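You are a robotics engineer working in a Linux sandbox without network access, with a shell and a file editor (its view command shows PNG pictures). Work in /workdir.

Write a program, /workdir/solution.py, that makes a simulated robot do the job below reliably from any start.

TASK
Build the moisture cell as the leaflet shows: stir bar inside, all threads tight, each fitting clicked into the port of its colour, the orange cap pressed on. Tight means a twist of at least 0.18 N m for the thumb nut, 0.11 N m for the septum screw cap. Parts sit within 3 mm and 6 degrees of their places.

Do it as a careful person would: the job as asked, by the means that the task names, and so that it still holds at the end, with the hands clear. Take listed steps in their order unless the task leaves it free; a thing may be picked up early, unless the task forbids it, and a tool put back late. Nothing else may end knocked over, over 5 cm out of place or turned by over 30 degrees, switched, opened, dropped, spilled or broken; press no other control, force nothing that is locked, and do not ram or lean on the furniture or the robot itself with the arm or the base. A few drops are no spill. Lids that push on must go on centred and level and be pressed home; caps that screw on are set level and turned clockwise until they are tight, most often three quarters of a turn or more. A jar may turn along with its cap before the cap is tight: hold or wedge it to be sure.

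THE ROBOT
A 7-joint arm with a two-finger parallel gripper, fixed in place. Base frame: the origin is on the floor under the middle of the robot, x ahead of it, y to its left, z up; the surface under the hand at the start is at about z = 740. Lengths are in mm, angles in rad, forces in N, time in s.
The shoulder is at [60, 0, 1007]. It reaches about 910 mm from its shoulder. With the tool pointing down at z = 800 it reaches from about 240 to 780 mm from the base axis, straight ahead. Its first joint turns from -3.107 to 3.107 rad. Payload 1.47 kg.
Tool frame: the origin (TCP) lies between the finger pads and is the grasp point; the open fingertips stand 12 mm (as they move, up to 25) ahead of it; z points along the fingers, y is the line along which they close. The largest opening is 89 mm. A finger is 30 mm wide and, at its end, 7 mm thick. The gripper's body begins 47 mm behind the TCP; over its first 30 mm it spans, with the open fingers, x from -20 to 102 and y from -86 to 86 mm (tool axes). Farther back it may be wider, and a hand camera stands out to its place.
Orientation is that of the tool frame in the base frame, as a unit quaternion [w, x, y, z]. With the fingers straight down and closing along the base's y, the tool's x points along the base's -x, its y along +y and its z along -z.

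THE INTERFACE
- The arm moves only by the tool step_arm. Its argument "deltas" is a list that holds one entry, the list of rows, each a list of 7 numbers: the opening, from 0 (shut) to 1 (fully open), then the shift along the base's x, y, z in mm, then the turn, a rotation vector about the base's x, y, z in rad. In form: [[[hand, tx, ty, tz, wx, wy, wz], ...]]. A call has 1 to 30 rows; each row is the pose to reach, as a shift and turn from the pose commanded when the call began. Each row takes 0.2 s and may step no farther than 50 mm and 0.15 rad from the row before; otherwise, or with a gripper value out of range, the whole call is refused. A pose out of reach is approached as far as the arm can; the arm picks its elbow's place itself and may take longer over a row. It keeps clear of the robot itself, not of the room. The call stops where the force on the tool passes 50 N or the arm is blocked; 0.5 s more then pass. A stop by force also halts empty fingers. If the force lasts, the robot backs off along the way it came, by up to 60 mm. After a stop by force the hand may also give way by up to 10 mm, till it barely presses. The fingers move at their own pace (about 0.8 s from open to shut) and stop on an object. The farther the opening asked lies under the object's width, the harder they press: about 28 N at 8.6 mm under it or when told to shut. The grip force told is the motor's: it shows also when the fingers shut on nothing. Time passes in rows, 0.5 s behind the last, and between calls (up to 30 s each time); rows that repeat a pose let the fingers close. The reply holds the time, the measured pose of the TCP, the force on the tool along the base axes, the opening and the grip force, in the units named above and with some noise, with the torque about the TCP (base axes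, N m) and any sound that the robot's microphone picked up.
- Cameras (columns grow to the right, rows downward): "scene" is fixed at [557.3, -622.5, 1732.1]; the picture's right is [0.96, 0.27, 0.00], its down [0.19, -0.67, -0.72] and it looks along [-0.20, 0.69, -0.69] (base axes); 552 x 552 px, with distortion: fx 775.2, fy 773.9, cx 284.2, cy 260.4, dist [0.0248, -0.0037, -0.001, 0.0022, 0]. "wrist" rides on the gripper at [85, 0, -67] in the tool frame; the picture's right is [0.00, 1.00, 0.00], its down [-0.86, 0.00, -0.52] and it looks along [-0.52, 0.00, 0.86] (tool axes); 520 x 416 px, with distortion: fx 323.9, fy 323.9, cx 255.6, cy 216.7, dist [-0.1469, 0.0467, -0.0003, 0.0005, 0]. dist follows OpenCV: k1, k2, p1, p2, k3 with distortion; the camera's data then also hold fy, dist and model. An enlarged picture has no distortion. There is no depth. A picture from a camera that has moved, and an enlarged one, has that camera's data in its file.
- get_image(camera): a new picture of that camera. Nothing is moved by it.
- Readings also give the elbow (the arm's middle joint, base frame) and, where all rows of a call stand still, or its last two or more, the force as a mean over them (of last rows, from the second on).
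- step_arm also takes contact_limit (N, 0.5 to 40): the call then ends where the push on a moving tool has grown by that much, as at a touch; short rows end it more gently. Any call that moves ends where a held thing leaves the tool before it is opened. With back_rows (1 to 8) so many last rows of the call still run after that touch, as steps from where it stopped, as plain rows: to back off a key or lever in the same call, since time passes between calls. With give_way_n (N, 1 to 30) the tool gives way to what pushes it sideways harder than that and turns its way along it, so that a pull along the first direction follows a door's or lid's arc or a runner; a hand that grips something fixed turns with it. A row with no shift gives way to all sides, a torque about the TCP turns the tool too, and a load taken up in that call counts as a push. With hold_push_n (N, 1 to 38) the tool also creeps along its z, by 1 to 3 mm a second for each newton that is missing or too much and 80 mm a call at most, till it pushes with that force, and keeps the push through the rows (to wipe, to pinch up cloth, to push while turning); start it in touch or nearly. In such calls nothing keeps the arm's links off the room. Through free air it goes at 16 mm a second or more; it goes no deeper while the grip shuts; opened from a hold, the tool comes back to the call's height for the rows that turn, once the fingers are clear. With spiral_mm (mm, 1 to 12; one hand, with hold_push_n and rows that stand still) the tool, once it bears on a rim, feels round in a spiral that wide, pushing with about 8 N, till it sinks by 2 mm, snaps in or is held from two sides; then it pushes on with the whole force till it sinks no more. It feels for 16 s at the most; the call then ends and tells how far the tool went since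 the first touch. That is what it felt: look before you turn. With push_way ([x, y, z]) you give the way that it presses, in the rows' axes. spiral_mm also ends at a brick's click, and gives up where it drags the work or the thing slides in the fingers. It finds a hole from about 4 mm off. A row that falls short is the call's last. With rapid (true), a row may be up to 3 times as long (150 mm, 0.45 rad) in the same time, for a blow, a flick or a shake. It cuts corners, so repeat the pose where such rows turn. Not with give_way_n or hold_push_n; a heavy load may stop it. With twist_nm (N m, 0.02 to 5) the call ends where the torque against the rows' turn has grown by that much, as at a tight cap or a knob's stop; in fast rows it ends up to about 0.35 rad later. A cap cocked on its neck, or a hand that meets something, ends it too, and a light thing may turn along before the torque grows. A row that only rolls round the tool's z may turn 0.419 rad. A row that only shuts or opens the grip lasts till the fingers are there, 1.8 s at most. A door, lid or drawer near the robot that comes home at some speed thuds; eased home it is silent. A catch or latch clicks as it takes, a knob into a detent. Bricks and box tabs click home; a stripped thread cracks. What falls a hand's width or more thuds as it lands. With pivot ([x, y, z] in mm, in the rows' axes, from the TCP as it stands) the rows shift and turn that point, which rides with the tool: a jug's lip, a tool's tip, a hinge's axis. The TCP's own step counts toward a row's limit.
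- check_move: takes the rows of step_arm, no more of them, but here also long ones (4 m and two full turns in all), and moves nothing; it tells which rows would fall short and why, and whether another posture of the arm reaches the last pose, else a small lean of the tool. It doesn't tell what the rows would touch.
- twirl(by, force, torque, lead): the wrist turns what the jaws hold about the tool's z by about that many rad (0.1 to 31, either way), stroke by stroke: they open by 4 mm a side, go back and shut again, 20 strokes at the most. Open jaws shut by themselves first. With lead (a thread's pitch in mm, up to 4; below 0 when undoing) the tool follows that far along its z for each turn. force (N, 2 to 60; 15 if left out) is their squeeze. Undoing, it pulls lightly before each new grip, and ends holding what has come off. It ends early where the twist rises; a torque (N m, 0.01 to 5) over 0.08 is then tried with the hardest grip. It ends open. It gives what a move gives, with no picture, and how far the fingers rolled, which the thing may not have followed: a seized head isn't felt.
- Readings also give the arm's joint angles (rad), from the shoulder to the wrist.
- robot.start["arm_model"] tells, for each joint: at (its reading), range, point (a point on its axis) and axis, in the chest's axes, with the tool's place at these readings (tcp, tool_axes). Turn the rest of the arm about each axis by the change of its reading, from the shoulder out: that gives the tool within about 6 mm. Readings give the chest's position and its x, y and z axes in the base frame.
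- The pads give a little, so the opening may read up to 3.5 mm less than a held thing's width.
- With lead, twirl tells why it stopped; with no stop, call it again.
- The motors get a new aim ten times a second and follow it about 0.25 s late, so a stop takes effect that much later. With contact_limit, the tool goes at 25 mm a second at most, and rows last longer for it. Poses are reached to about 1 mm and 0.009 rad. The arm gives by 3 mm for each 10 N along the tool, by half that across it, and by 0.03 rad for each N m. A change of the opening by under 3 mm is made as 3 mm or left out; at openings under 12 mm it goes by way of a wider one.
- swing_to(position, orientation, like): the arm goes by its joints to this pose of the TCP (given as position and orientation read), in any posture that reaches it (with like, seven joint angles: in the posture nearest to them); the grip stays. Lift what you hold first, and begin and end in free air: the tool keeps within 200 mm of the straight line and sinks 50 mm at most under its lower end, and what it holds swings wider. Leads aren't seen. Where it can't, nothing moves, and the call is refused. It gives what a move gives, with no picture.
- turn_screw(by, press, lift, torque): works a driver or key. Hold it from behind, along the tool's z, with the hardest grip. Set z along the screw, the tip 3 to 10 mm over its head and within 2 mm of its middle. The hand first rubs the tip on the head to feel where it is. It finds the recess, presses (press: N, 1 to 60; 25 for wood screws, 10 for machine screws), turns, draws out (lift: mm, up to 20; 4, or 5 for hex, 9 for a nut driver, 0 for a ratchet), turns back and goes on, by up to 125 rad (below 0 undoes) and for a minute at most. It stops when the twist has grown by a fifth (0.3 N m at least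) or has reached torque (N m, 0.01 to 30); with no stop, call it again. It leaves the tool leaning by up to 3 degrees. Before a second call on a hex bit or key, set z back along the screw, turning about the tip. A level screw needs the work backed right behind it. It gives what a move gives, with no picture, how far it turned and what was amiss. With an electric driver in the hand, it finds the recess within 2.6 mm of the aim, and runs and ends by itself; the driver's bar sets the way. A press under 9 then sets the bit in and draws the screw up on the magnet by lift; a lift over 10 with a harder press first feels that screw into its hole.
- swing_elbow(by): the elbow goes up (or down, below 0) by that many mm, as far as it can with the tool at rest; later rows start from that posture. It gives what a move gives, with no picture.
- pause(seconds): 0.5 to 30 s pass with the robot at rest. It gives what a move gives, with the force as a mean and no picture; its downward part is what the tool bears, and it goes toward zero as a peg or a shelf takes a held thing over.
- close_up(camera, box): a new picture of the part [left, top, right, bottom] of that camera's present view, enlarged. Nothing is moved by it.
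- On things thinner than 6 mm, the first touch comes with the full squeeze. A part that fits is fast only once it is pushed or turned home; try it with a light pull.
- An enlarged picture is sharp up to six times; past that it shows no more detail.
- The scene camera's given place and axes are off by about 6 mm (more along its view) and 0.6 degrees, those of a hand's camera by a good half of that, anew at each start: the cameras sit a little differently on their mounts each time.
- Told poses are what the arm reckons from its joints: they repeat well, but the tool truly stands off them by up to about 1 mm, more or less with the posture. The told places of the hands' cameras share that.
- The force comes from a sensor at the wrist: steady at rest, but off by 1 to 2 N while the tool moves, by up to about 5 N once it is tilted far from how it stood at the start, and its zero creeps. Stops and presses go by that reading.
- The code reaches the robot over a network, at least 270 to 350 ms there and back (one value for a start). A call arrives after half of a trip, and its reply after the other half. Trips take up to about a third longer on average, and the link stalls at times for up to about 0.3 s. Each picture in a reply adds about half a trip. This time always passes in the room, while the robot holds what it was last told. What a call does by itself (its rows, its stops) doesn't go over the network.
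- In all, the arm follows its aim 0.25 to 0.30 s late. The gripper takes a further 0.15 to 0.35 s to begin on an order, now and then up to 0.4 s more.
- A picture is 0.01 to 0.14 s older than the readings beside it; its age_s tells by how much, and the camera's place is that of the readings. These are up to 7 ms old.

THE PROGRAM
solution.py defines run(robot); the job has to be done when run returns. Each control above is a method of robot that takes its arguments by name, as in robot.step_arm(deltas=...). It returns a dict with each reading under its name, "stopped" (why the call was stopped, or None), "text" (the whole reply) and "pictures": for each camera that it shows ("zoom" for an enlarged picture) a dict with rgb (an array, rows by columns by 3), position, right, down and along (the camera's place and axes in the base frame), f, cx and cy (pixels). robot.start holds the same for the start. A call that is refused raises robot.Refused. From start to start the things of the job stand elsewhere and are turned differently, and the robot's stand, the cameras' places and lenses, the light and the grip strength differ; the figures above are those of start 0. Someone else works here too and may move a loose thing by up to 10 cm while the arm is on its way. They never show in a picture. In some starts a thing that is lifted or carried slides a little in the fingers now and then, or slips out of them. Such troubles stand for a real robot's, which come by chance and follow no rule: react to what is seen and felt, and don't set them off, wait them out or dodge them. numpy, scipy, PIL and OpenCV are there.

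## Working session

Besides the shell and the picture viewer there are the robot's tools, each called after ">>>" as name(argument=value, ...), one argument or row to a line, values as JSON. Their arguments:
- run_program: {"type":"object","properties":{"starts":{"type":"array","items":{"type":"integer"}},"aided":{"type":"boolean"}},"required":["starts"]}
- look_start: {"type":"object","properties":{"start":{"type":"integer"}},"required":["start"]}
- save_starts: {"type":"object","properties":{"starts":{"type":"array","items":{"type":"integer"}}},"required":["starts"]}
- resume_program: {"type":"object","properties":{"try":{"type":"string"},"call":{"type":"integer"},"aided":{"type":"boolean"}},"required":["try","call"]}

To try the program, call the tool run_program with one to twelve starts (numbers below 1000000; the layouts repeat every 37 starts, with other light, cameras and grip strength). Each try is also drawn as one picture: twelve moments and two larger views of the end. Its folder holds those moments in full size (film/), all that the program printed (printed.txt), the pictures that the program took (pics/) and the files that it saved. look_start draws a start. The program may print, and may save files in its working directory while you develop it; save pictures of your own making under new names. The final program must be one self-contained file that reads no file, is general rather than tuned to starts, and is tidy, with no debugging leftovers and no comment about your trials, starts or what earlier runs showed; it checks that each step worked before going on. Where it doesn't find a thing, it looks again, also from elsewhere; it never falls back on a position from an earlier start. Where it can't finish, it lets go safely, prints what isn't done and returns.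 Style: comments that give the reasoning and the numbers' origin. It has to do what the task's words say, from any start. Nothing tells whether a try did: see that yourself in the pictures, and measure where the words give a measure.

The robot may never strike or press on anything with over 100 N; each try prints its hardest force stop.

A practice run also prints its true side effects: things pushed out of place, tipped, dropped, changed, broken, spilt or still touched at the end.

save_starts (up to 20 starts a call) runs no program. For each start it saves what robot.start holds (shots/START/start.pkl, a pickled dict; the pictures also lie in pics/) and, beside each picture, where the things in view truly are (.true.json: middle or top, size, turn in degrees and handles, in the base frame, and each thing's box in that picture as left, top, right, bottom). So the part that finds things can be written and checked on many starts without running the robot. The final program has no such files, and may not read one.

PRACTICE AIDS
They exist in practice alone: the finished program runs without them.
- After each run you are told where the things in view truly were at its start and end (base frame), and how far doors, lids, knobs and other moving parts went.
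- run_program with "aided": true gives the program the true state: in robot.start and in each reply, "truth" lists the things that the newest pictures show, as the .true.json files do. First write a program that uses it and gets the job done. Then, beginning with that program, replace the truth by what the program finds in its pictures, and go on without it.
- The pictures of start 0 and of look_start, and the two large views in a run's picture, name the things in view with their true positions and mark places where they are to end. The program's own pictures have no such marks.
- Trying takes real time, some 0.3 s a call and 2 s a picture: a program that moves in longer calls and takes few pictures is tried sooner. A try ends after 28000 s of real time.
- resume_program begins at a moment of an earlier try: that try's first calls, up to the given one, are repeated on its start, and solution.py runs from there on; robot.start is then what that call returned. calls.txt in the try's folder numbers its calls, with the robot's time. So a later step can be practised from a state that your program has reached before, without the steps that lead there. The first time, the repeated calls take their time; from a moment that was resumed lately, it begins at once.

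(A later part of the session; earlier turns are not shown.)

```bash
cd /workdir; cat src/90_build*; cat dev/hook.py dev/y1.py dev/y5a.py dev/y5b.py dev/y6.py
```

```text
# ---------------------------------------------------------------- the leaflet's steps

class Step:
    """A part, its seat in the frame of the thing that takes it, and how far it travels inside that thing.

    rim: the height over its seat at which the close fit begins, if that is less than the entry.
    thread: pitch in mm and the twist to ask for in N m. snaps: it clicks home under a push."""

    def __init__(self, thing, host, seat, entry, rim=None, thread=None, snaps=False):
        self.thing, self.host, self.seat, self.entry, self.rim = thing, host, seat, entry, rim or entry
        self.thread, self.snaps = thread, snaps
        self.inserted = False  # the part stands at or over its seat, with the hand off it
        self.fast = False  # it has been heard to click, or felt to be tight
        self.pressed_again = False
        self.secures = None  # the step before, if its part lies loose till this one is done

    @property
    def goal(self):
        return self.host.pose * self.seat


def leaflet_steps(bench):
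    base, part = bench.base, bench.part
    glass, lid, tube = part(GLASS), part(LID), part(TUBE)
    nuts = [thing for thing in bench.parts if thing.kind is NUT]

    def plug(kind, colour):
        length = kind.grip[1]
        return Step(part(kind), lid, Pose(PORTS[colour] + UP * (PORT_TOP - length)), length, PLUG_LENGTH, snaps=True)

    # The twists are 1.4 times those that count as tight, to allow for the sensor and the pads' give.
    return [Step(glass, base, Pose(UP * (BASE_TOP - BASE_SINK)), 10.5),
            # The fingers reach no deeper into the glass than to 26 mm over its foot.
            Step(part(BAR), glass, Pose([-BAR.middle[2], 0, 26], turn(EY * math.pi / 2)), 50),
            Step(part(RING), glass, Pose(UP * (GLASS.height - 9)), 9),
            Step(lid, base, Pose(UP * (STUD_SHOULDER - BASE_SINK)), 19.5),
            *(Step(nut, base, Pose(stud + UP * (STUD_SHOULDER + LID_TOP - BASE_SINK)), 9.5, thread=(1.0, 0.25))
              for nut, stud in zip(nuts, STUDS)),
            Step(part(SEPTUM), lid, Pose(UP * (NECK_TOP - 8)), 8),
            Step(part(SCREW_CAP), lid, Pose(UP * (NECK_TOP - 9)), 18, 9.5, (2.0, 0.16)),
            plug(TUBE, 'orange'),
            Step(part(SIEVE), tube, Pose(UP * 20), 45.5),
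            Step(part(CAP), tube, Pose(UP * 57), 20, 9, snaps=True),
            plug(DOSER, 'blue'), plug(ELECTRODE, 'black'), plug(STOPPER, 'yellow'), plug(DRAIN, 'green')]


class Build:
    """Goes through the steps, checks each, and mends what goes wrong."""

    def __init__(self, robot):
        self.arm = Arm(robot)
        self.bench = Bench(self.arm.linkage.shoulder)
        self.pilot = Pilot(self.arm, self.bench)
        self.eyes = Eyes(self.pilot)
        self.hands = Hands(self.eyes)
        self.to_do = leaflet_steps(self.bench)
        for before, step in itertools.pairwise(self.to_do):
            step.secures = None if before.thread or before.snaps else before
        self.seen = set()  # the steps whose parts were seen in place since anything last went amiss

    def build(self):
        self.persist(self.eyes.get_bearings, 3)
        while self.to_do:
            step = self.to_do[0]
            if step.thing.kind in (GLASS, LID):
                self.clear_site()
            self.persist(lambda: self.carry_out(step), 7)
            self.to_do.pop(0)
            note('DONE', step.thing.kind.name)

    def persist(self, action, attempts):
        """Tries an action till it goes through, each time with an empty hand."""
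        for left in reversed(range(attempts)):
            try:
                self.empty_hand()
                return action()
            except Trouble as trouble:
                if not left:
                    raise
                print(f'Trying again: {trouble}.')
                self.seen.clear()
                note('TROUBLE', trouble)

    def empty_hand(self):
        """Puts a part that is still held back where it came from, or notes where it was lost."""
        hands, thing = self.hands, self.pilot.carried
        if thing:
            self.arm.grip(self.arm.opening)
            if hands.holding:
                hands.set_down(hands.origin)
            else:
                pose, self.pilot.carried = hands.load, None
                self.eyes.lost[thing] = pose(thing.kind.middle)

    def clear_site(self):
        """Moves away the parts that the hand could no longer get at when their turn comes."""
        bench, poses, hemmed_in = self.bench, {step.thing: step.thing.pose for step in self.to_do}, []
        for step in self.to_do:
            thing = step.thing
            if (thing.pose and step is not self.to_do[0] and BASE.hull.distance(bench.base.pose.local(thing.middle)) < 110
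                    and thing.kind.rests[0] != 'racked' and thing.kind.radius < 20
                    and not any(ways_out(self.pilot, thing, rest) for rest in parking_rests(thing))):
                hemmed_in.append(thing)
            thing.pose = step.goal
        for thing, pose in poses.items():
            thing.pose = pose
        for thing in hemmed_in:
            # What can't be moved now is tried again in its turn.
            with contextlib.suppress(Trouble):
                self.persist(lambda: self.park(thing), 2)

    def park(self, thing, make_room=True):
        """Moves a part to the open bench; if it can't be got at, its nearest neighbour goes first."""
        note('park', thing.kind.name)
        self.seen.clear()
        for _ in range(6):
            if thing.pose is None:
                self.eyes.find_again(thing)
            if plan := parking(self.pilot, self.eyes.finder, thing):
                if self.hands.take(thing, *plan[1:]):
                    return self.hands.set_down(plan[0])
            elif plan := shoving(self.pilot, self.eyes.finder, thing):
                note('drag', plan[0].p, plan[0].axis, plan[2])
                self.hands.shove(thing, *plan)
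            elif make_room and (neighbours := self.neighbours(thing)):
                self.park(neighbours[0], False)
            else:
                break
        raise Trouble(f'the fingers can not get at the {thing.kind.name}')

    def neighbours(self, thing):
        """The parts still to be built in that lie within 80 mm of one, the nearest first."""
        points = thing.pose(husk(thing.kind))
        gaps = {step.thing: step.thing.kind.hull.distance(step.thing.pose.local(points)).min() for step in self.to_do
                if step.thing is not thing and step.thing.pose and not step.inserted}
        return sorted((other for other in gaps if gaps[other] < 80), key=gaps.get)

    def fetch(self, step):
        """Takes a part in a hold with which it can be built in, by way of the open bench if need be."""
        thing, kind = step.thing, step.thing.kind
        # The fingers go inside the glass, with the bar and with the ring.
        end = destination(self.pilot, thing, step.goal, (step.host,) if step.host.kind is GLASS else ())
        for _ in range(5):
            if thing.pose is None:
                self.eyes.find_again(thing)
            if step.secures and step.secures not in self.seen and norm((thing.pose.p - step.goal.p)[:2]) > 30:
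                self.carry_out(step.secures)
            plan = best_hold(holds_for(kind, thing.pose, step.goal), source(self.pilot, thing), end)
            note('plan', kind.name, plan and (plan[0].cost, plan[1].cost, plan[0].tool.axis, plan[0].tool(UP * tips_ahead(plan[0].width))))
            if plan is None:
                self.park(thing)
            elif self.hands.take(thing, *plan):
                return end.approach(plan[0])
        raise Trouble(f'the {kind.name} could not be taken')

    def carry_out(self, step):
        thing = step.thing
        # A part that slipped out over its place may have fallen into it.
        if thing in self.eyes.lost and norm((self.eyes.lost[thing] - step.goal(thing.kind.middle))[:2]) < 30:
            self.look_at(step)
        if not step.inserted:
            self.insert(step)
        if step.thread and not step.fast:
            self.tighten(step)
        if step.snaps and not step.fast:
            self.arm.clicked = False
            self.hands.press(thing, step.goal)
            step.fast = self.arm.clicked
        height = self.look_at(step)
        if height is None:
            raise Trouble(f'the {thing.kind.name} is not at its place')
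        if height > 2.5 or (step.snaps and not step.fast):
            # A push fit is pressed once more before it is taken out and put in afresh.
            step.inserted, step.fast = step.snaps and not step.pressed_again, False
            step.pressed_again = step.inserted
            raise Trouble(f'the {thing.kind.name} is not home and stands {height:.0f} mm over its seat')
        self.seen.add(step)

    def look_at(self, step):
        """Looks for a part at its place and records what is seen; gives its height over its seat, or None."""
        thing, goal, eyes = step.thing, step.goal, self.eyes
        thing.pose, heights = goal, []
        if thing.kind is BAR:
            thing.pose = eyes.bar_in_glass(step.host)
            heights = [0.0] if thing.pose else []
        else:
            # Bad news is believed only when further looks bear it out.
            for _ in eyes.stations_round(thing, goal):
                if pose := eyes.on_cell(thing, goal, step.host):
                    heights.append(pose.p[2] - goal.p[2])
                    if heights[-1] < 2:
                        break
            if heights and min(heights) > 2.5:
                thing.pose = goal.shifted(UP * min(heights))
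        step.inserted = bool(heights)
        if heights:
            eyes.lost.pop(thing, None)
        else:
            thing.pose, step.fast = None, False
            eyes.lost.setdefault(thing, goal(thing.kind.middle))
        return min(heights, default=None)

    def insert(self, step):
        """Brings a part to its place and takes it as far home as the hold allows."""
        hands, kind = self.hands, step.thing.kind
        placing = self.fetch(step)
        self.arm.clicked = step.fast = False
        for _ in range(3):
            goal = hands.carry(placing, step.entry + 15, step.host)
            if self.lower(step, goal):
                break
        else:
            raise Trouble(f'the {kind.name} does not go in')
        if step.thread:
            self.start_thread(step, goal)
        else:
            step.fast = step.snaps and self.arm.clicked
            step.inserted = True
            hands.let_go(placing.opening, step.goal)

    def lower(self, step, goal):
        """Lowers the carried part into its place; tells whether it went in. If not, it is lifted out again."""
        arm, hands = self.arm, self.hands
        hands.aim(goal, step.entry + 3)
        if step.thing.kind is BAR:
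            return hands.feel_down(hands.left(goal)) < 15
        if step.entry > step.rim + 20 and hands.feel_down(step.entry - step.rim) < 3:
            # A thin tail goes in first, with room to spare; it is the plug that needs the aim.
            hands.aim(goal, step.rim + 3, UP * (step.entry - step.rim))
        # Threads and the ramps of clicks begin well over the seat, but past the rim.
        past_rim = step.rim - 1.3
        enough = past_rim if step.thread else past_rim - 2 if step.snaps else 2.0
        for second_try in (False, True):
            if second_try:
                hands.feel_round()
                note('spiral', hands.left(goal), arm.wrench, arm.clicked)
            hands.feel_down(hands.left(goal) + 2, stride=2.5 if step.rim < 30 else 3.5)
            left = hands.left(goal)
            note('touch', left, arm.wrench)
            if left < past_rim and not step.thread and (step.snaps or left > 1):
                # The pads' friction bears 26 N; if the tool sinks past the seat, the part slides in them.
                hands.push(26 if step.snaps else 8, goal.p, arm.pose.p[2] - left + (-2.5 if step.snaps else 1))
            if hands.left(goal) < enough:
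                return True
        # A part that sticks is in after all; pulling harder would lift what it sticks in.
        return bool(arm.shift(UP * (step.entry + 3 - hands.left(goal)), stride=5, contact_limit=6))

    def start_thread(self, step, goal):
        """Gives a nut or cap its first turn with the grip that brought it, so that it can't tip on its thread."""
        left, (pitch, torque) = self.hands.left(goal), step.thread
        step.thing.pose, self.pilot.carried, step.inserted = goal, None, True
        rolled, _ = self.hands.twirl(2 * math.pi, pitch, torque)
        self.run_down(step, goal, left - rolled * pitch / (2 * math.pi))

    def run_down(self, step, goal, left):
        """Turns a threaded part that stands between the open fingers, `left` mm over its seat, till it is tight."""
        arm, kind, (pitch, torque) = self.arm, step.thing.kind, step.thread
        for _ in range(5):
            # The part may have slid in the fingers on its way, so each round begins with the pads well down on it.
            tips = kind.grip[1] + 1.5 + max(left, 0)
            arm.settle(Pose(goal(UP * (tips + tips_ahead(kind.grip[0]))), arm.pose.R), within=0.6)
            rolled, step.fast = self.hands.twirl(20, pitch, torque)
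            left -= rolled * pitch / (2 * math.pi)
            note('twirled', left, step.fast)
            if step.fast:
                break
        self.hands.rise()
        if not step.fast:
            raise Trouble(f'the {kind.name} did not get tight')

    def tighten(self, step):
        """Comes back to a threaded part that stands on its thread."""
        kind, goal = step.thing.kind, step.goal
        left = self.look_at(step)
        if left is None:
            raise Trouble(f'the {kind.name} is not at its place')
        hold = holds_for(kind, goal, goal)[0]
        coming = destination(self.pilot, step.thing, goal).approach(hold)
        if coming.pose is None:
            raise Trouble(f'there is no room to turn the {kind.name}')
        self.pilot.set_jaws(coming.opening)
        above = (coming.pose * hold.tool).shifted(UP * (max(left, 0) + 25))
        self.pilot.travel(above, coming.posture)
        if self.hands.feel_down(25) > 2.5:
            raise Trouble(f'the fingers met something on their way to the {kind.name}')
        self.run_down(step, goal, left)

    def withdraw(self):
        """Leaves the hand empty, open and well above the bench."""
        for _ in range(2):
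            with contextlib.suppress(Trouble):
                self.empty_hand()
        with contextlib.suppress(Trouble):
            self.arm.shift(UP * self.pilot.headroom(self.arm.pose, 39))
            if not self.pilot.carried:
                self.pilot.set_jaws(FULL_OPEN)


def run(robot):
    build = Build(robot)
    try:
        build.build()
        print('The moisture cell is built.')
    except Trouble as trouble:
        print(f'Stopped: {trouble}. Not done: ' + ', '.join(step.thing.kind.name for step in build.to_do) + '.')
    build.withdraw()
# ---- development hooks
import pickle, time, os, traceback
np.set_printoptions(precision=2, suppress=True, linewidth=220)
LOG=open('log.txt','w',buffering=1)
def log(*a): print(*a,file=LOG)
DEV={'n':0,'pics':0,'truth':None,'t0':time.time()}
_call=Arm.call
def _logged(self, control, **k):
    DEV['n']+=1
    t=time.time()
    try: r=_call(self,control,**k)
    except Trouble as e:
        DEV['n']-=1; log(DEV['n'],control,'REFUSED',e); raise
    if r.get('truth'): DEV['truth']=r['truth']
    if control in('get_image','close_up'):
        P=dict(list(r['pictures'].values())[0]); P['width']=self.width; P['truth']=r.get('truth'); P['q']=self.reading['joint angles']; P['tcp']=self.reading['position']
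        pickle.dump(P,open('p%03d.pkl'%DEV['n'],'wb'))
        log(DEV['n'],control,r.get('position'))
    elif 'position' in r:
        a={x:y for x,y in k.items() if x not in('deltas','position','orientation','like')}
        if 'deltas' in k: a=(len(k['deltas'][0]),np.array(k['deltas'][0][-1]),a)
        extra=[l for l in r['text'].splitlines() if l.split(':')[0] not in ('t','position','orientation','wrist_force','mean force','torque','width','grip_force','joint angles','elbow','chest position','chest axes',"joints allow a turn about the tool's z of")]
        log(DEV['n'],control,a,'t',r['t'],'p',r['position'],'F',r.get('mean force',r['wrist_force']),'T',r['torque'],'w',r['width'],r['grip_force'],*(['q',r['joint angles'],'dq %.2f'%np.abs(np.array(k['like'])-r['joint angles']).max()] if 'like' in k else []),*extra,'%.1fs'%(time.time()-t))
    return r
Arm.call=_logged
class Proxy:
    def __init__(s,robot,start): s._r=robot; s.start=start
    def __getattr__(s,k): return getattr(s._r,k)
def resumed_arm(robot,folder):
    arm=Arm(Proxy(robot,pickle.load(open('/workdir/runs/%s/start.pkl'%folder,'rb'))))
    if 'position' in robot.start: arm.reading=robot.start
    else: arm.call('pause',seconds=0.5)
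    return arm

def note(*a,show=None):
    if a[0]=='DONE': done_hook(a[1])
    log('#',*[round(x,2) if isinstance(x,float) else x for x in a])
    if show:
        view,solids,pose=show
        f='o%03d.png'%DEV['n']
        im=cv2.imread(f) if os.path.exists(f) else np.ascontiguousarray(view.rgb[...,::-1].clip(0,255).astype(np.uint8))
        P,T=outline(solids,pose,view.eye,4/view.scale(pose.p)); P=P[view.sees(pose(P))]
        for u in view.project(pose(P)): cv2.circle(im,(int(u[0]*8),int(u[1]*8)),5,(0,255,0),-1,cv2.LINE_AA,3)
        cv2.imwrite(f,im)
NAMES={'cell stir bar':'stir bar','cell lid':'lid','platinum electrode':'electrode','drying tube cap':'orange cap'}
def truth_of(thing,bench):
    T=[t for t in DEV['truth'] or [] if NAMES.get(t['name'],t['name'])==thing.kind.name]
    return [(bench.base.pose.local(t['centre']),t['tilt'],t['yaw']) for t in T]
def save_state(job,tag):
    b=job.bench; every=[b.base,b.leaflet]+b.stands+b.parts
    pickle.dump(dict(poses=[(t.pose and (t.pose.p,t.pose.R),0) for t in every],todo=len(job.to_do),level=b.level,mount=(job.arm.mount.p,job.arm.mount.R),area=job.eyes.finder.area,colour=job.eyes.bench_colour,opening=job.arm.opening,start=DEV['start'],n=DEV['n']),open('state_%s.pkl'%tag,'wb'))
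    log('=== STATE',tag,'call',DEV['n'])
def load_state(job,S):
    b=job.bench; every=[b.base,b.leaflet]+b.stands+b.parts
    for t,(p,f) in zip(every,S['poses']): t.pose=p and Pose(*p)
    b.level=S['level']; job.arm.mount=Pose(*S['mount']); job.eyes.finder.area=S['area']; job.eyes.bench_colour=S['colour']; job.arm.opening=S['opening']; DEV['n']=S['n']
SKIP=(); RESUME=None
def done_hook(name):
    j=DEV['job']
    if DEV['truth']: log('truth',[(t['name'],j.bench.base.pose.local(t['centre']),t['tilt']) for t in DEV['truth'] if NAMES.get(t['name'],t['name'])==name])
    save_state(j,'%02d'%(15-len(j.to_do)))
_gb=Eyes.get_bearings
def _gb2(self):
    if not RESUME: _gb(self); self.arm.shift(UP*1); save_state(DEV['job'],'00')
Eyes.get_bearings=_gb2
_co=Build.carry_out
def _co2(self,step):
    if step.thing.kind not in SKIP: _co(self,step)
Build.carry_out=_co2
_bi=Build.__init__
def _bi2(self,robot):
    S=RESUME and pickle.load(open('/workdir/runs/%s.pkl'%RESUME,'rb'))
    DEV['start']=S['start'] if S else robot.start; DEV['job']=self
    _bi(self,Proxy(robot,DEV['start']))
    if S:
        load_state(self,S); self.to_do=self.to_do[15-S['todo']:]
        if 'position' in robot.start: self.arm.reading=robot.start
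        else: self.arm.call('pause',seconds=0.5); DEV['n']=S['n']+1
Build.__init__=_bi2
_run=run
def run(robot):
    try: _run(robot)
    except Exception:
        log(traceback.format_exc()); raise
    log('END',time.time()-DEV['t0'])
# drop test bed: take a part, let it fall, find it, take it again
def fell_report(job,thing,tag):
    b=job.bench; base=b.base.pose
    T=[t for t in DEV['truth'] or [] if NAMES.get(t['name'],t['name'])==thing.kind.name]
    if thing.pose is None: log('## RESULT',tag,thing.kind.name,'NOT FOUND',[(base.local(t['centre']),t['tilt']) for t in T]); return
    t=min(T,key=lambda t:norm(np.array(t['centre'])-thing.middle),default=None)
    log('## RESULT',tag,thing.kind.name,'at',base.local(thing.middle),'tilt %.0f'%math.degrees(math.acos(np.clip(thing.pose.axis[2],-1,1))),'| truth',t and (np.array(t['centre'])-thing.middle,t['tilt']))
def drop(job,thing,rng):
    arm,pilot,b,hands=job.arm,job.pilot,job.bench,job.hands
    pilot.rise(max(pilot.headroom(arm.pose,24),25))
    load=hands.load(thing.kind.middle); way=unit((b.base.pose.p-load)*[1,1,0]); way=turn(UP*rng.uniform(-.8,.8))@way
    if rng.random()<.55:
        o=min([b.base]+[s for s in b.stands if s.pose],key=lambda o:o.kind.hull.distance(o.pose.local(load[None]))[0]+rng.uniform(0,120))
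        own=o.pose.local(load); half=o.kind.hull.half*([.85,1,1] if o is b.base else 1)
        edge=o.pose(np.clip(own,-half,half)); way=unit((edge-load)*[1,1,0]) if norm((edge-load)[:2])>1 else way
        target=edge-way*(45+rng.uniform(-.3,.8)*thing.kind.radius)
        tool=arm.pose.shifted((target-load)*[1,1,0])
    else: tool=arm.pose.shifted(UP*rng.uniform(0,50))
    tool=tool.turned(turn(heading(rng.uniform(0,6.3))*rng.uniform(0,.25)),tool.p)
    tool=tool.shifted(UP*max(pilot.headroom(tool.shifted(way*d),12) for d in (0,30,60,90)))
    try: pilot.travel(tool,arm.posture)
    except Trouble as e: log('## no travel',e)
    p0=hands.load(thing.kind.middle)
    arm.opening=min(89,hands.hold.width+8); arm.shift(way*80,stride=20); arm.grip(arm.opening)
    log('## DROP',thing.kind.name,'from',b.base.pose.local(p0+way*45))
    pilot.carried=None; job.eyes.lost[thing]=p0+way*50
_ff=Finder.find_fallen
def _ff2(self,thing,views,point,radius):
    j=DEV['job']; save_state(j,'f%03d'%DEV['n']); log('## STUDY',DEV['n'],thing.kind.name,j.bench.parts.index(thing),point.tolist(),radius)
    t=time.time(); _ff(self,thing,views,point,radius); log('## took %.0f'%(time.time()-t))
    if thing.pose: note('overlay',show=(views[-1],thing.kind.solids,thing.pose))
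Finder.find_fallen=_ff2
def _build(self):
    self.persist(self.eyes.get_bearings,3)
    rng=np.random.default_rng(int(abs(self.bench.base.pose.p[0])*7+abs(self.bench.base.pose.p[1]))+SALT)
    steps=list(self.to_do)
    for s in steps: s.secures=None
    # hosts that are not on the cell yet are taken to be at their goals for planning
    goals={}
    for s in steps: goals[s]=goals.get(next((o for o in steps if o.thing is s.host),None),self.bench.base.pose)*s.seat
    Step.goal=property(lambda s:goals[s])
    for k in rng.choice(len(steps),NPARTS,replace=False,p=WEIGHTS/WEIGHTS.sum()):
        step=steps[k]; thing=step.thing
        try:
            for n in range(2):
                self.persist(lambda:self.fetch(step),3); log('## TAKEN',thing.kind.name,n)
                drop(self,thing,rng)
                try: self.eyes.find_again(thing)
                finally: fell_report(self,thing,DEV['n'])
                if self.arm.reading['t']>TLIMIT: return
        except Trouble as e: log('## GAVE UP',thing.kind.name,e)
        if self.arm.reading['t']>TLIMIT: return
Build.build=_build
SALT=0; NPARTS=6; TLIMIT=720
WEIGHTS=np.array([2,1.3,2,1.5,.6,.6,1.2,1,1,1,1,.7,.7,1,.7])
RESUME='015_start15/state_00'; AT=35; KIND=GLASS; STEPS=1
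def _build(self):
    DEV['n']=AT+1; thing=self.bench.part(KIND); self.eyes.lost[thing],thing.pose=thing.middle,None
    self.eyes.find_again(thing); fell_report(self,thing,DEV['n'])
    for step in self.to_do[:STEPS]: self.persist(lambda:self.carry_out(step),3)
Build.build=_build
```

```bash
cd /workdir; cat dev/tools.py dev/dry.py dev/ed.py dev/build.py; grep -h "^##\|TROUBLE" runs/020_start39/log.txt | cut -c1-220 | head -50
```

```text
import pickle, sys, glob, json, os, time
def load_src(g, upto='99'):
    g.setdefault('note',lambda *a,**k:None)
    for f in sorted(glob.glob('/workdir/src/*.py')):
        if os.path.basename(f)[:2]<=upto: exec(compile(open(f).read(),f,'exec'),g)
import numpy as np, cv2
np.set_printoptions(precision=2, suppress=True, linewidth=200)
def pk(f): return pickle.load(open(f,'rb'))
def draw(g, view, things, k=1, spacing=0.8, im=None, col=(0,255,0)):
    if im is None: im=cv2.resize(view.rgb[...,::-1].clip(0,255).astype(np.uint8),None,fx=k,fy=k,interpolation=cv2.INTER_CUBIC)
    for solids,pose in things:
        P,T=g['outline'](solids,pose,view.eye,spacing); P=P[view.sees(pose(P))]
        for u in view.project(pose(P)):
            u=(u+0.5)*k-0.5
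            cv2.circle(im,(int(u[0]*8),int(u[1]*8)),6,col,-1,cv2.LINE_AA,3)
    return im
def grid(ims,cols,out):
    H=max(i.shape[0] for i in ims); W=max(i.shape[1] for i in ims)
    ims=[cv2.copyMakeBorder(i,0,H-i.shape[0],0,W-i.shape[1],0) for i in ims]
    while len(ims)%cols: ims.append(np.zeros_like(ims[0]))
    cv2.imwrite(out,np.vstack([np.hstack(ims[i:i+cols]) for i in range(0,len(ims),cols)]))
def folder(i):
    return f'/workdir/runs/006_start{i}' if i in (2,3) else f'/workdir/runs/009_start{i}'
def pics(d):
    fs=sorted(glob.glob(d+'/p[0-9]*.pkl')); return [pk(f) for f in fs]
def truth(i):
    T=json.load(open(f'/workdir/shots/{i}/pics/000_scene.true.json'))['things']
    return T
NAMES={'glass cell':'GLASS','cell stir bar':'BAR','seal ring':'RING','cell lid':'LID','septum':'SEPTUM','sieve cartridge':'SIEVE','thumb nut':'NUT','septum screw cap':'SCREW_CAP','platinum electrode':'ELECTRODE','dosing tip':'DOSER','drain tube':'DRAIN','port stopper':'STOPPER','drying tube':'TUBE','drying tube cap':'CAP'}

def mkview(g,P,arm):
    v=g['View'](P); v.tool=v.told*arm.camera_in_tool.inverse()
    if 'tcp' in P: v.tool.p=np.array(P['tcp']); v.told=v.tool*arm.camera_in_tool
    v.camera=v.told*arm.mount; v.fingers=[(g['finger_solids'](P['width']),v.tool)]; return v
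def mkarm(g,d):
    class R: start=pk(d+'/start.pkl')
    return g['Arm'](R)

def state(g,d,tag):
    S=pk(f'/workdir/runs/{d}/state_{tag}.pkl')
    class R: start=S['start']
    arm=g['Arm'](R); Pose=g['Pose']; arm.mount=Pose(*S['mount']); b=g['Bench'](arm.linkage.shoulder); b.level=S['level']
    for t,(p,f) in zip([b.base,b.leaflet]+b.stands+b.parts,S['poses']): t.pose=p and Pose(*p); t.fitted=f
    return arm,b,S
def getview(g,d,n,arm,S=None):
    P=pk(f'/workdir/runs/{d}/p{n:03d}.pkl'); v=mkview(g,P,arm); v.truth=P.get('truth')
    if S: v.bench_colour=S['colour']
    return v
def calls(d,pat):
    L=open(f'/workdir/runs/{d}/log.txt').read().splitlines(); out=[]; n=0
    for l in L:
        if l[:1].isdigit(): n=int(l.split()[0])
        if pat in l: out.append(n)
    return out
# dry run of the whole build with a kinematic stand-in for the robot
from tools import *
import copy, traceback
OUT=[]
def note(*a,show=None):
    if a[0] in('TROUBLE','park','drag'): OUT.append(' '.join(map(str,a)))
    if a[0]=='plan' and a[2] and VERB: OUT.append('%s %.1f+%.1f'%(a[1][:3]+a[1][-3:],a[2][0],a[2][1]))
VERB=0
load_src(globals())
cal=pk('cal.pkl')
class Fake:
    class Refused(Exception): pass
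    def __init__(s,start):
        s.start=start; s.L=Linkage(start); s.q=np.array(start['joint angles']); s.pose=s.L.pose(s.q); s.w=88.7; s.n=0; s.heard=''
    def reply(s,stopped=None,**k):
        x,y,z,w=Rotation.from_matrix(s.pose.R).as_quat(); s.n+=1; h,s.heard=s.heard,''
        return dict({'position':s.pose.p.tolist(),'orientation':[w,x,y,z],'joint angles':s.q.tolist(),'width':s.w,'wrist_force':[0,0,0],'torque':[0,0,0],'stopped':stopped,'text':h},**k)
    def step_arm(s,deltas,**o):
        rows=np.array(deltas[0]); assert len(rows)<=30
        d=np.diff(np.vstack([np.zeros(6),rows[:,1:]]),axis=0); assert np.linalg.norm(d[:,:3],axis=1).max()<=50 and np.linalg.norm(d[:,3:],axis=1).max()<=.15
        p0=s.pose
        for r in rows[[len(rows)//2,-1]]:
            want=Pose(p0.p+r[1:4],turn(r[4:])@p0.R); (q,),(c,)=s.L.inverse([want],s.q)
            if c==np.inf:
                e=norm(s.L.pose(q).p-want.p)
                if e>2: OUT.append('SHORT %s by %.0f'%(s.B.to_do[0].thing.kind.name if s.B.to_do else '',e)); want=s.L.pose(q)
            s.q,s.pose=q,want
        w=rows[-1,0]*89
        if s.grasp and w<s.grasp: w=s.grasp
        else: s.grasp=0
        s.w=w
        return s.reply()
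    grasp=0
    def swing_to(s,position,orientation,like): s.q=np.array(like); s.pose=s.L.pose(s.q); return s.reply()
    def twirl(s,by,**k): s.w=s.B.hands.hold.width+12; s.grasp=0; return s.reply('torque asked' if by>10 else None,**{'fingers rolled':by})
class V: screens=[]
Eyes.close_up=lambda s,*a:V()
Eyes.inspect=lambda s,t:t.pose
Eyes.in_hand=lambda s,v:(s.pilot.seat,1)
Eyes.sight=lambda s,h,v:np.zeros(3)
Eyes.on_cell=lambda s,t,g,h:g
def _bar(s,g):
    floor=g.pose(UP*8)
    if not s.pilot.go_to_any([s.arm.viewpoint(floor,250,s.arm.pose.yaw+a,.54) for a in (0,.5,-.5,1,-1)]): OUT.append('nobarview')
    return upright(floor)*Pose(-EX*12.5,turn(EY*math.pi/2))
Eyes.bar_in_glass=_bar
def _push(s,f,p,home):
    if f>30 or s.arm.robot.snap: s.arm.clicked=True
Hands.push=_push
_co=Hands.close_on
def _co2(s,thing,hold,tool,h):
    r=s.arm.robot; g=s.arm.grip
    def grip(o): r.grasp=hold.width; g(o)
    s.arm.grip=grip
    try: _co(s,thing,hold,tool,h)
    finally: s.arm.grip=g
Hands.close_on=_co2
_sh=Hands.shove
def _sh2(s,thing,tool,posture,shift):
    old=thing.pose; _sh(s,thing,tool,posture,shift); thing.pose=old.shifted(shift); s.eyes.lost.pop(thing)
Hands.shove=_sh2
def world(i):
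    f=f'/workdir/dev/worlds/{i}.pkl'
    S=pk(f); return S
def dry(i,seed=None):
    S=world(i); r=Fake(S['start']); B=Build(r); r.B=B; r.snap=0; b=B.bench
    def gb():
        B.arm.mount=Pose(*S['mount']); b.level=S['level']; B.eyes.finder.area=S['area']
        for t,p in zip([b.base,b.leaflet]+b.stands+b.parts,S['poses']): t.pose=p and Pose(*p)
        if seed is not None: shuffle(B,np.random.default_rng(seed))
    B.eyes.get_bearings=gb
    OUT.clear(); t=time.time()
    try: B.build(); B.withdraw(); res='ok'
    except Trouble as e: res='FAIL %s'%e
    except Exception: res=traceback.format_exc()
    print(i,seed,res,r.n,'calls %.0fs'%(time.time()-t),'|','; '.join(OUT),flush=True)
    return B
def shuffle(B,rng):
    b=B.bench; base=b.base.pose; sh=B.arm.linkage.shoulder
    loose=[t for t in b.parts if t.kind.rests[0]!='racked']; old={t:t.pose for t in loose}
    for t in loose: t.pose=None
    for t in sorted(loose,key=lambda t:-t.kind.radius):
        rest='lying' if t.kind in (BAR,TUBE,STOPPER) else 'upright'
        while True:
            p=base([rng.uniform(-420,420),rng.uniform(-165,130),0]); pose=b.resting(t.kind,rest,p,rng.uniform(0,6.3))
            if 300<norm((p-sh)[:2])<735 and B.eyes.finder.inside(p)>t.kind.radius+10 and b.room(pose(husk(t.kind)),0)>14: break
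        t.pose=pose
if __name__=='__main__':
    VERB='-v' in sys.argv
    for a in sys.argv[1:]:
        if a!='-v': i,_,s=a.partition(':'); dry(int(i),int(s) if s else None)
def sub(f,a,b,n=1):
    p='/workdir/src/'+f; s=open(p).read(); assert s.count(a)>=1,(f,a); assert n!=1 or s.count(a)==1,(f,a,s.count(a)); open(p,'w').write(s.replace(a,b))
def between(f,a,b,new):
    p='/workdir/src/'+f; s=open(p).read(); i=s.index(a); j=s.index(b,i) if b else len(s); open(p,'w').write(s[:i]+new+s[j:])
GEO,VIS,KIT,ARM,BEN,FIN,GRA,EYE,HAN,BUI='10_geometry.py 20_vision.py 30_kit.py 40_arm.py 50_bench.py 60_finding.py 70_grasps.py 80_eyes.py 85_hands.py 90_build.py'.split()
import sys, glob
out=''.join(open(f).read() for f in sorted(glob.glob('/workdir/src/*.py')))
for f in sys.argv[1:]: out+='\n\n'+open('/workdir/dev/'+f+'.py').read()
open('/workdir/solution.py','w').write(out)
print(len(out.splitlines()),'lines')
## TAKEN drying tube 0
## GAVE UP drying tube the hand stopped on its way up (stopped in row 2: the held thing left the tool; the commanded pose is now the measured one)
## TAKEN glass cell 0
## DROP glass cell from [-111.41   28.72  185.37]
## STUDY 60 glass cell 10 [166.53896011713067, 536.4150900509776, 753.9811155383895] 35
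## took 4
## RESULT 60 glass cell at [-271.62  -32.64   44.49] tilt 167 | truth (array([-0.03,  0.08,  0.03]), 168)
# TROUBLE the fingers met something on their way to the glass cell
# TROUBLE swing_to was refused: it found no way there; nothing moved
## STUDY 109 glass cell 10 [154.45250226536467, 538.1279755658935, 753.9811155383895] 35
## took 9
## STUDY 124 glass cell 10 [155.03345366012744, 536.9999868388412, 753.9811155383895] 35
## took 5
## GAVE UP glass cell the fingers met something on their way to the glass cell
## TAKEN orange cap 0
## DROP orange cap from [331.58  69.5  132.5 ]
## STUDY 158 orange cap 7 [630.2448960320244, 199.68021330240208, 753.9811155383895] 35
## took 2
## RESULT 158 orange cap at [311.37  55.65  38.23] tilt 157 | truth (array([  1.95,   8.39, -21.71]), 159)
## STUDY 177 orange cap 7 [664.7964025466708, 177.213351879882, 753.9811155383895] 35
## took 4
## TAKEN orange cap 1
## DROP orange cap from [312.51 -81.25  57.13]
## STUDY 229 orange cap 7 [473.87998546964906, 103.22529711536161, 753.9811155383895] 35
## took 2
## RESULT 229 orange cap at [ 262.52 -120.69   13.  ] tilt 90 | truth (array([0.08, 0.71, 1.52]), 90)
## TAKEN electrode 0
## DROP electrode from [198.84  58.94 154.2 ]
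## STUDY 257 electrode 4 [585.3623163180187, 382.345496317146, 753.9811155383895] 35
## took 20
## RESULT 257 electrode at [144.08 155.73   7.55] tilt 90 | truth (array([0.67, 0.38, 0.97]), 90)
## STUDY 283 electrode 4 [628.0281230446795, 373.80843029543024, 753.9811155383895] 35
## took 4
## STUDY 308 electrode 4 [628.2189518213424, 373.54488358318554, 753.9811155383895] 35
## took 4
## TAKEN electrode 1
## DROP electrode from [307.36 -73.01  52.71]
## STUDY 354 electrode 4 [539.5827628387561, 18.267885075646262, 753.9811155383895] 35
## took 4
## RESULT 354 electrode at [ 369.01 -133.69    7.55] tilt 90 | truth (array([-0.11,  0.13,  0.97]), 90)
```

```bash
cd /workdir; awk '/## RESULT 60/{f=1} f{print} /met something/{if(f) exit}' runs/020_start39/log.txt | cut -c1-260; echo; grep -h "^##\|TROUBLE" runs/020_start45/log.txt | cut -c1-200 | head -30
```

```text
## RESULT 60 glass cell at [-271.62  -32.64   44.49] tilt 167 | truth (array([-0.03,  0.08,  0.03]), 168)
# plan glass cell None
# park glass cell
61 step_arm (2, array([1., 0., 0., 0., 0., 0., 0.]), {}) t 133.7 p [149.9, 567.3, 926.8] F [0.27, -0.23, -0.07] T [0.04, 0.04, 0.0] w 88.8 0.0 17.1s
62 swing_to {} t 138.1 p [137.5, 555.7, 880.9] F [-0.1, 0.3, 0.1] T [-0.02, 0.01, -0.04] w 88.8 0.0 q [1.681, 0.946, -0.042, 0.969, -0.485, 1.841, 2.115] dq 0.03 10.3s
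63 close_up None
# inspect glass cell [ 0.1  -0.32  0.  ] 0.55 0.46
64 step_arm (2, array([  1.  ,  15.47, -14.8 , -21.47,   0.  ,   0.  ,   0.  ]), {}) t 140.1 p [152.9, 541.5, 859.5] F [-0.2, -0.2, 0.2] T [0.04, -0.01, 0.01] w 88.8 0.0 2.5s
65 step_arm (19, array([  1.  ,  -0.  ,  -0.  , -90.07,   0.  ,   0.  ,   0.  ]), {'contact_limit': 4.0}) t 143.4 p [153.3, 542.2, 810.0] F [-0.3, 0.1, 0.2] T [0.01, -0.01, -0.02] w 88.8 0.1 stopped in row 13: the force on the tool changed by as much as was as
# TROUBLE the fingers met something on their way to the glass cell

## TAKEN glass cell 0
## DROP glass cell from [-110.75   72.9   185.35]
## STUDY 49 glass cell 10 [514.2315931673184, 542.7511267066903, 754.7583655597522] 35
## took 3
## RESULT 49 glass cell at [-66.03 181.41  35.02] tilt 178 | truth (array([1.48, 0.13, 0.72]), 180)
# TROUBLE the fingers met something on their way to the glass cell
# TROUBLE the fingers met something on their way to the glass cell
## TAKEN glass cell 1
## DROP glass cell from [-194.61   34.21  123.06]
## STUDY 120 glass cell 10 [397.94488872364764, 504.36616473873727, 754.7583655597522] 35
## took 4
## RESULT 120 glass cell at [-126.38   64.33   50.02] tilt 154 | truth (array([0.92, 0.33, 0.72]), 153)
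## TAKEN sieve cartridge 0
## DROP sieve cartridge from [ -89.11 -131.72  102.2 ]
## STUDY 142 sieve cartridge 8 [203.2175206457455, 413.9680936357652, 754.7583655597522] 35
## took 2
## RESULT 142 sieve cartridge at [-197.53 -139.95    7.5 ] tilt 90 | truth (array([0.62, 1.6 , 0.24]), 90)
## TAKEN sieve cartridge 1
## DROP sieve cartridge from [-166.32 -108.8    81.77]
## STUDY 164 sieve cartridge 8 [161.52936011417614, 469.22429982259246, 754.7583655597522] 35
## took 2
## RESULT 164 sieve cartridge at [-266.47 -130.36    7.5 ] tilt 90 | truth (array([0.63, 1.09, 0.24]), 90)
## TAKEN lid 0
## DROP lid from [  1.81 -67.8  149.11]
## STUDY 185 lid 0 [356.8242530186186, 261.5640070228772, 754.7583655597522] 35
## took 57
## RESULT 185 lid at [  17.95 -139.56   13.5 ] tilt 0 | truth (array([0.88, 0.58, 0.24]), 0)
## TAKEN lid 1
## DROP lid from [ 116.09 -141.06   73.38]
## STUDY 208 lid 0 [428.86444802754545, 187.30029069102847, 754.7583655597522] 70
```

```bash
cd /workdir; for s in 19 41 43; do echo == $s; grep -h "^##\|TROUBLE\|^# find\|^# fallen\|^# park\|^# drag" runs/020_start$s/log.txt | awk '/STATE|## DROP/{f=1} f' | grep -v "## took" | sed -n '18,$p' | cut -c1-170 | head -60; done
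```

```text
== 19
## STUDY 117 port stopper 5 [689.9853066443212, 59.98717954247084, 754.591826091404] 35
# fallen port stopper 0.64 (array([689.19,  59.17, 747.64]), array([0.8, 0.6, 0. ]))
## RESULT 117 port stopper at [345.32 -50.16   7.55] tilt 90 | truth (array([-1.19, -0.17,  0.36]), 90)
## TAKEN port stopper 1
## DROP port stopper from [304.69 -42.54  91.88]
# find port stopper 0.58
## STUDY 142 port stopper 5 [662.9594118130557, 97.37826957581302, 754.591826091404] 70
# fallen port stopper 0.0 None
# find port stopper 0.49
# find port stopper 0.51
# find port stopper 0.51
## RESULT 184 port stopper at [329.92 143.01   7.55] tilt 90 | truth (array([-1.79,  0.26,  0.36]), 90)
## TAKEN thumb nut 0
## DROP thumb nut from [-130.6   -92.89   57.97]
# find thumb nut 0.73
## STUDY 207 thumb nut 12 [298.22945758795214, 310.2518633589223, 754.591826091404] 35
# fallen thumb nut 0.57 (array([298.22, 309.32, 747.59]), array([ 0., -0., -1.]))
## RESULT 207 thumb nut at [-108.08 -149.43    7.5 ] tilt 180 | truth (array([-1.22, -1.32,  0.41]), 180)
# park thumb nut
# drag [281.89 278.59 765.7 ] [ 0.22  0.38 -0.9 ] [15.   25.98  0.  ]
# find thumb nut 0.73
## STUDY 227 thumb nut 12 [312.9070352760738, 334.3148141238656, 754.591826091404] 35
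# fallen thumb nut 0.52 (array([312.72, 333.65, 747.59]), array([ 0.,  0., -1.]))
# drag [295.47 302.94 765.7 ] [ 0.22  0.38 -0.9 ] [15.   25.98  0.  ]
# find thumb nut 0.84
## STUDY 248 thumb nut 12 [325.7563270459283, 358.50459542151776, 754.591826091404] 35
# fallen thumb nut 0.53 (array([326.03, 357.61, 747.59]), array([ 0., -0., -1.]))
# drag [312.6  332.99 765.07] [ 0.  0. -1.] [15.   25.98  0.  ]
# find thumb nut 0.83
## STUDY 267 thumb nut 12 [341.9228226327518, 385.601201160884, 754.591826091404] 35
# fallen thumb nut 0.54 (array([341.68, 385.22, 747.59]), array([ 0., -0., -1.]))
# drag [357.01 350.85 765.7 ] [-0.31  0.31 -0.9 ] [-21.21  21.21   0.  ]
# find thumb nut 0.83
## STUDY 287 thumb nut 12 [321.54400380659706, 404.4440773100919, 754.591826091404] 35
# fallen thumb nut 0.58 (array([321.45, 404.05, 747.59]), array([ 0., -0., -1.]))
# drag [293.42 403.23 765.07] [ 0.  0. -1.] [30.  0.  0.]
# find thumb nut 0.81
## STUDY 305 thumb nut 12 [353.8701053316696, 404.8302583146367, 754.591826091404] 35
# fallen thumb nut 0.57 (array([354.2 , 404.51, 747.59]), array([ 0.,  0., -1.]))
# drag [382.25 413.71 765.07] [ 0.  0. -1.] [-30.   0.   0.]
# TROUBLE the fingers can not get at the thumb nut
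# find thumb nut 0.83
## STUDY 325 thumb nut 12 [325.07450981085634, 399.963476501324, 754.591826091404] 35
# fallen thumb nut 0.51 (array([325.09, 399.51, 747.59]), array([ 0., -0., -1.]))
# park thumb nut
# drag [289.87 399.85 765.7 ] [ 0.43  0.   -0.9 ] [30.  0.  0.]
# find thumb nut 0.83
## STUDY 344 thumb nut 12 [353.51218563494564, 399.21551383011376, 754.591826091404] 35
# fallen thumb nut 0.56 (array([353.25, 399.01, 747.59]), array([ 0., -0., -1.]))
# drag [381.78 397.16 768.07] [ 0.  0. -1.] [-28.98   7.76   0.  ]
# find thumb nut 0.84
## STUDY 364 thumb nut 12 [327.23043633621853, 405.9930792738262, 754.591826091404] 35
# fallen thumb nut 0.51 (array([327.6 , 405.69, 747.59]), array([ 0., -0., -1.]))
# drag [355.53 418.24 767.36] [-0.14  0.14 -0.98] [-21.21 -21.21   0.  ]
# find thumb nut 0.82
## STUDY 382 thumb nut 12 [308.35115066527567, 391.4408472072771, 754.591826091404] 35
# fallen thumb nut 0.58 (array([308.07, 391.34, 747.59]), array([ 0.,  0., -1.]))
# drag [272.84 391.21 765.7 ] [ 0.43  0.   -0.9 ] [30.  0.  0.]
# find thumb nut 0.83
## STUDY 401 thumb nut 12 [336.50291270399265, 390.5144845050258, 754.591826091404] 35
== 41
# find glass cell 0.26
# find glass cell 0.23
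## STUDY 163 glass cell 10 [724.736803191116, -182.22866395608884, 754.6167715819513] 35
# fallen glass cell 0.22 (array([ 760.61, -207.39,  798.24]), array([ 0.62, -0.61,  0.49]))
## RESULT 163 glass cell at [ 584.41 -187.47   58.13] tilt 60 | truth (array([-372.61,  858.39,  -19.24]), 66)
# find glass cell 0.15
# find glass cell 0.23
# find glass cell 0.21
## STUDY 205 glass cell 10 [437.15526470734324, 103.68009616277877, 754.6167715819513] 35
# fallen glass cell 0.22 (array([430.67, 126.28, 825.94]), array([-0.67, -0.67,  0.3 ]))
# find glass cell 0.29
# find glass cell 0.24
## STUDY 227 glass cell 10 [577.3780876893068, -41.27954987318519, 754.6167715819513] 70
# fallen glass cell 0.21 (array([529.08,  25.02, 827.03]), array([-0.68, -0.68,  0.28]))
# find glass cell 0.19
## STUDY 241 glass cell 10 [560.137655921235, 228.57537540037737, 754.6167715819513] 35
# fallen glass cell 0.17 (array([595.4 , 250.59, 783.66]), array([-0.63,  0.62,  0.47]))
## STUDY 248 glass cell 10 [529.0829538122199, 25.021025792310102, 754.6167715819513] 70
# fallen glass cell 0.2 (array([508.08,  54.15, 832.95]), array([-0.67, -0.67,  0.31]))
# find glass cell 0.16
## STUDY 264 glass cell 10 [729.5763439429048, -189.67128002026004, 754.6167715819513] 35
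# fallen glass cell 0.16 (array([ 765.55, -210.16,  793.68]), array([ 0.63, -0.62,  0.47]))
## STUDY 272 glass cell 10 [508.08048535085106, 54.14765233575477, 754.6167715819513] 70
# fallen glass cell 0.22 (array([486.71,  76.13, 827.55]), array([-0.67, -0.67,  0.33]))
# TROUBLE the glass cell could not be taken
# find glass cell 0.44
# find glass cell 0.15
## STUDY 293 glass cell 10 [565.4761604344958, 232.70579775737934, 754.6167715819513] 70
# fallen glass cell 0.18 (array([610.7 , 248.78, 809.17]), array([-0.63,  0.63,  0.46]))
# find glass cell 0.22
## STUDY 319 glass cell 10 [728.2997020786606, -185.77176328825112, 754.6167715819513] 35
# fallen glass cell 0.23 (array([ 765.34, -207.57,  794.06]), array([ 0.62, -0.62,  0.48]))
# find glass cell 0.15
# find glass cell 0.23
# find glass cell 0.15
# find glass cell 0.15
# TROUBLE the glass cell was not found
# find glass cell 0.22
## STUDY 395 glass cell 10 [725.7158575539291, -183.71692861859904, 754.6167715819513] 35
# fallen glass cell 0.17 (array([ 763.71, -180.98,  788.03]), array([ 0.53, -0.53,  0.66]))
# find glass cell 0.17
## STUDY 415 glass cell 10 [622.8510217135879, -82.46275277096535, 754.6167715819513] 35
# fallen glass cell 0.19 (array([601.06, -43.79, 826.14]), array([-0.67, -0.67,  0.3 ]))
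# find glass cell 0.21
## GAVE UP glass cell the glass cell was not found
== 43
## TAKEN lid 1
## DROP lid from [-10.19 -91.59  91.36]
# find lid 0.15
## STUDY 120 lid 0 [377.0336322810399, 386.39215849410675, 754.6628562883151] 70
# fallen lid 0.0 None
# find lid 0.15
# find lid 0.15
# find lid 0.15
## RESULT 161 lid NOT FOUND [(array([ -17.9 , -120.77,   13.84]), 0)]
## GAVE UP lid the lid was not found
## TAKEN septum 0
## DROP septum from [-359.44   56.94   63.83]
# find septum 0.51
# find septum 0.55
# find septum 0.54
# find septum 0.54
## RESULT 220 septum at [-330.87  160.74    8.  ] tilt 0 | truth (array([ 2.97, -1.38, -0.16]), 90)
# find septum 0.6
# find septum 0.53
# find septum 0.56
# find septum 0.55
# find septum 0.6
# find septum 0.53
# find septum 0.57
# find septum 0.57
# find septum 0.61
# find septum 0.53
# find septum 0.54
# find septum 0.55
# find septum 0.61
# find septum 0.54
# find septum 0.55
# find septum 0.56
# find septum 0.6
# find septum 0.55
# find septum 0.56
# find septum 0.56
# TROUBLE the septum could not be taken
# find septum 0.61
# find septum 0.51
# find septum 0.54
# find septum 0.55
# find septum 0.63
# find septum 0.51
# find septum 0.54
# find septum 0.56
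# find septum 0.62
# find septum 0.55
# find septum 0.56
# find septum 0.56
# find septum 0.61
# find septum 0.53
# find septum 0.55
# find septum 0.56
# TROUBLE the fingers did not close on the septum
# find septum 0.47
# park septum
## GAVE UP septum the fingers can not get at the septum
```

```bash
cd /workdir; awk '/## DROP glass/{f=1} f' runs/020_start41/log.txt | grep -n "get_image\|close_up\|^#" | cut -c1-150 | head -40; cat dev/pv.py
```

```text
1:## DROP glass cell from [-161.06   63.71   85.32]
5:117 get_image None
6:# find glass cell 0.39
10:121 close_up None
12:123 close_up None
14:125 close_up None
16:## STUDY 125 glass cell 10 [411.98723989715415, 492.22234267984413, 754.6167715819513] 70
17:# fallen glass cell 0.0 None
18:## took 7
21:128 get_image None
24:131 get_image None
27:134 get_image None
30:137 get_image None
33:140 get_image None
34:# find glass cell 0.26
38:144 get_image None
41:147 get_image None
44:150 get_image None
47:153 get_image None
48:# find glass cell 0.23
52:157 close_up None
55:160 close_up None
58:163 close_up None
60:## STUDY 163 glass cell 10 [724.736803191116, -182.22866395608884, 754.6167715819513] 35
61:# fallen glass cell 0.22 (array([ 760.61, -207.39,  798.24]), array([ 0.62, -0.61,  0.49]))
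62:## took 4
63:# overlay
64:## RESULT 163 glass cell at [ 584.41 -187.47   58.13] tilt 60 | truth (array([-372.61,  858.39,  -19.24]), 66)
65:# plan glass cell (np.float64(3.1184022733208008), np.float64(0.009720688682721511), array([ 0.98,  0.  , -0.2 ]), array([ 3. ,  0. , 57.8]))
68:166 close_up None
69:# inspect glass cell [ -0.64 -11.88   0.  ] 0.1 0.11
72:169 get_image None
73:# find glass cell 0.15
77:173 get_image None
80:176 get_image None
83:179 get_image None
86:182 get_image None
89:185 get_image None
90:# find glass cell 0.23
93:188 get_image None
import sys
from tools import *
d=sys.argv[1]; ims=[]
for n in sys.argv[2].split(','):
    im=np.ascontiguousarray(np.asarray(pk(f'/workdir/runs/{d}/p{int(n):03d}.pkl')['rgb'])[...,::-1]); cv2.putText(im,n,(4,16),0,0.55,(0,0,255),2); ims.append(im)
grid(ims,min(3,len(ims)),'/workdir/v/a.png')
```

```bash
cd /workdir/dev; python pv.py 020_start41 117,121,134,137,157,160
```

```text
(no output)
```

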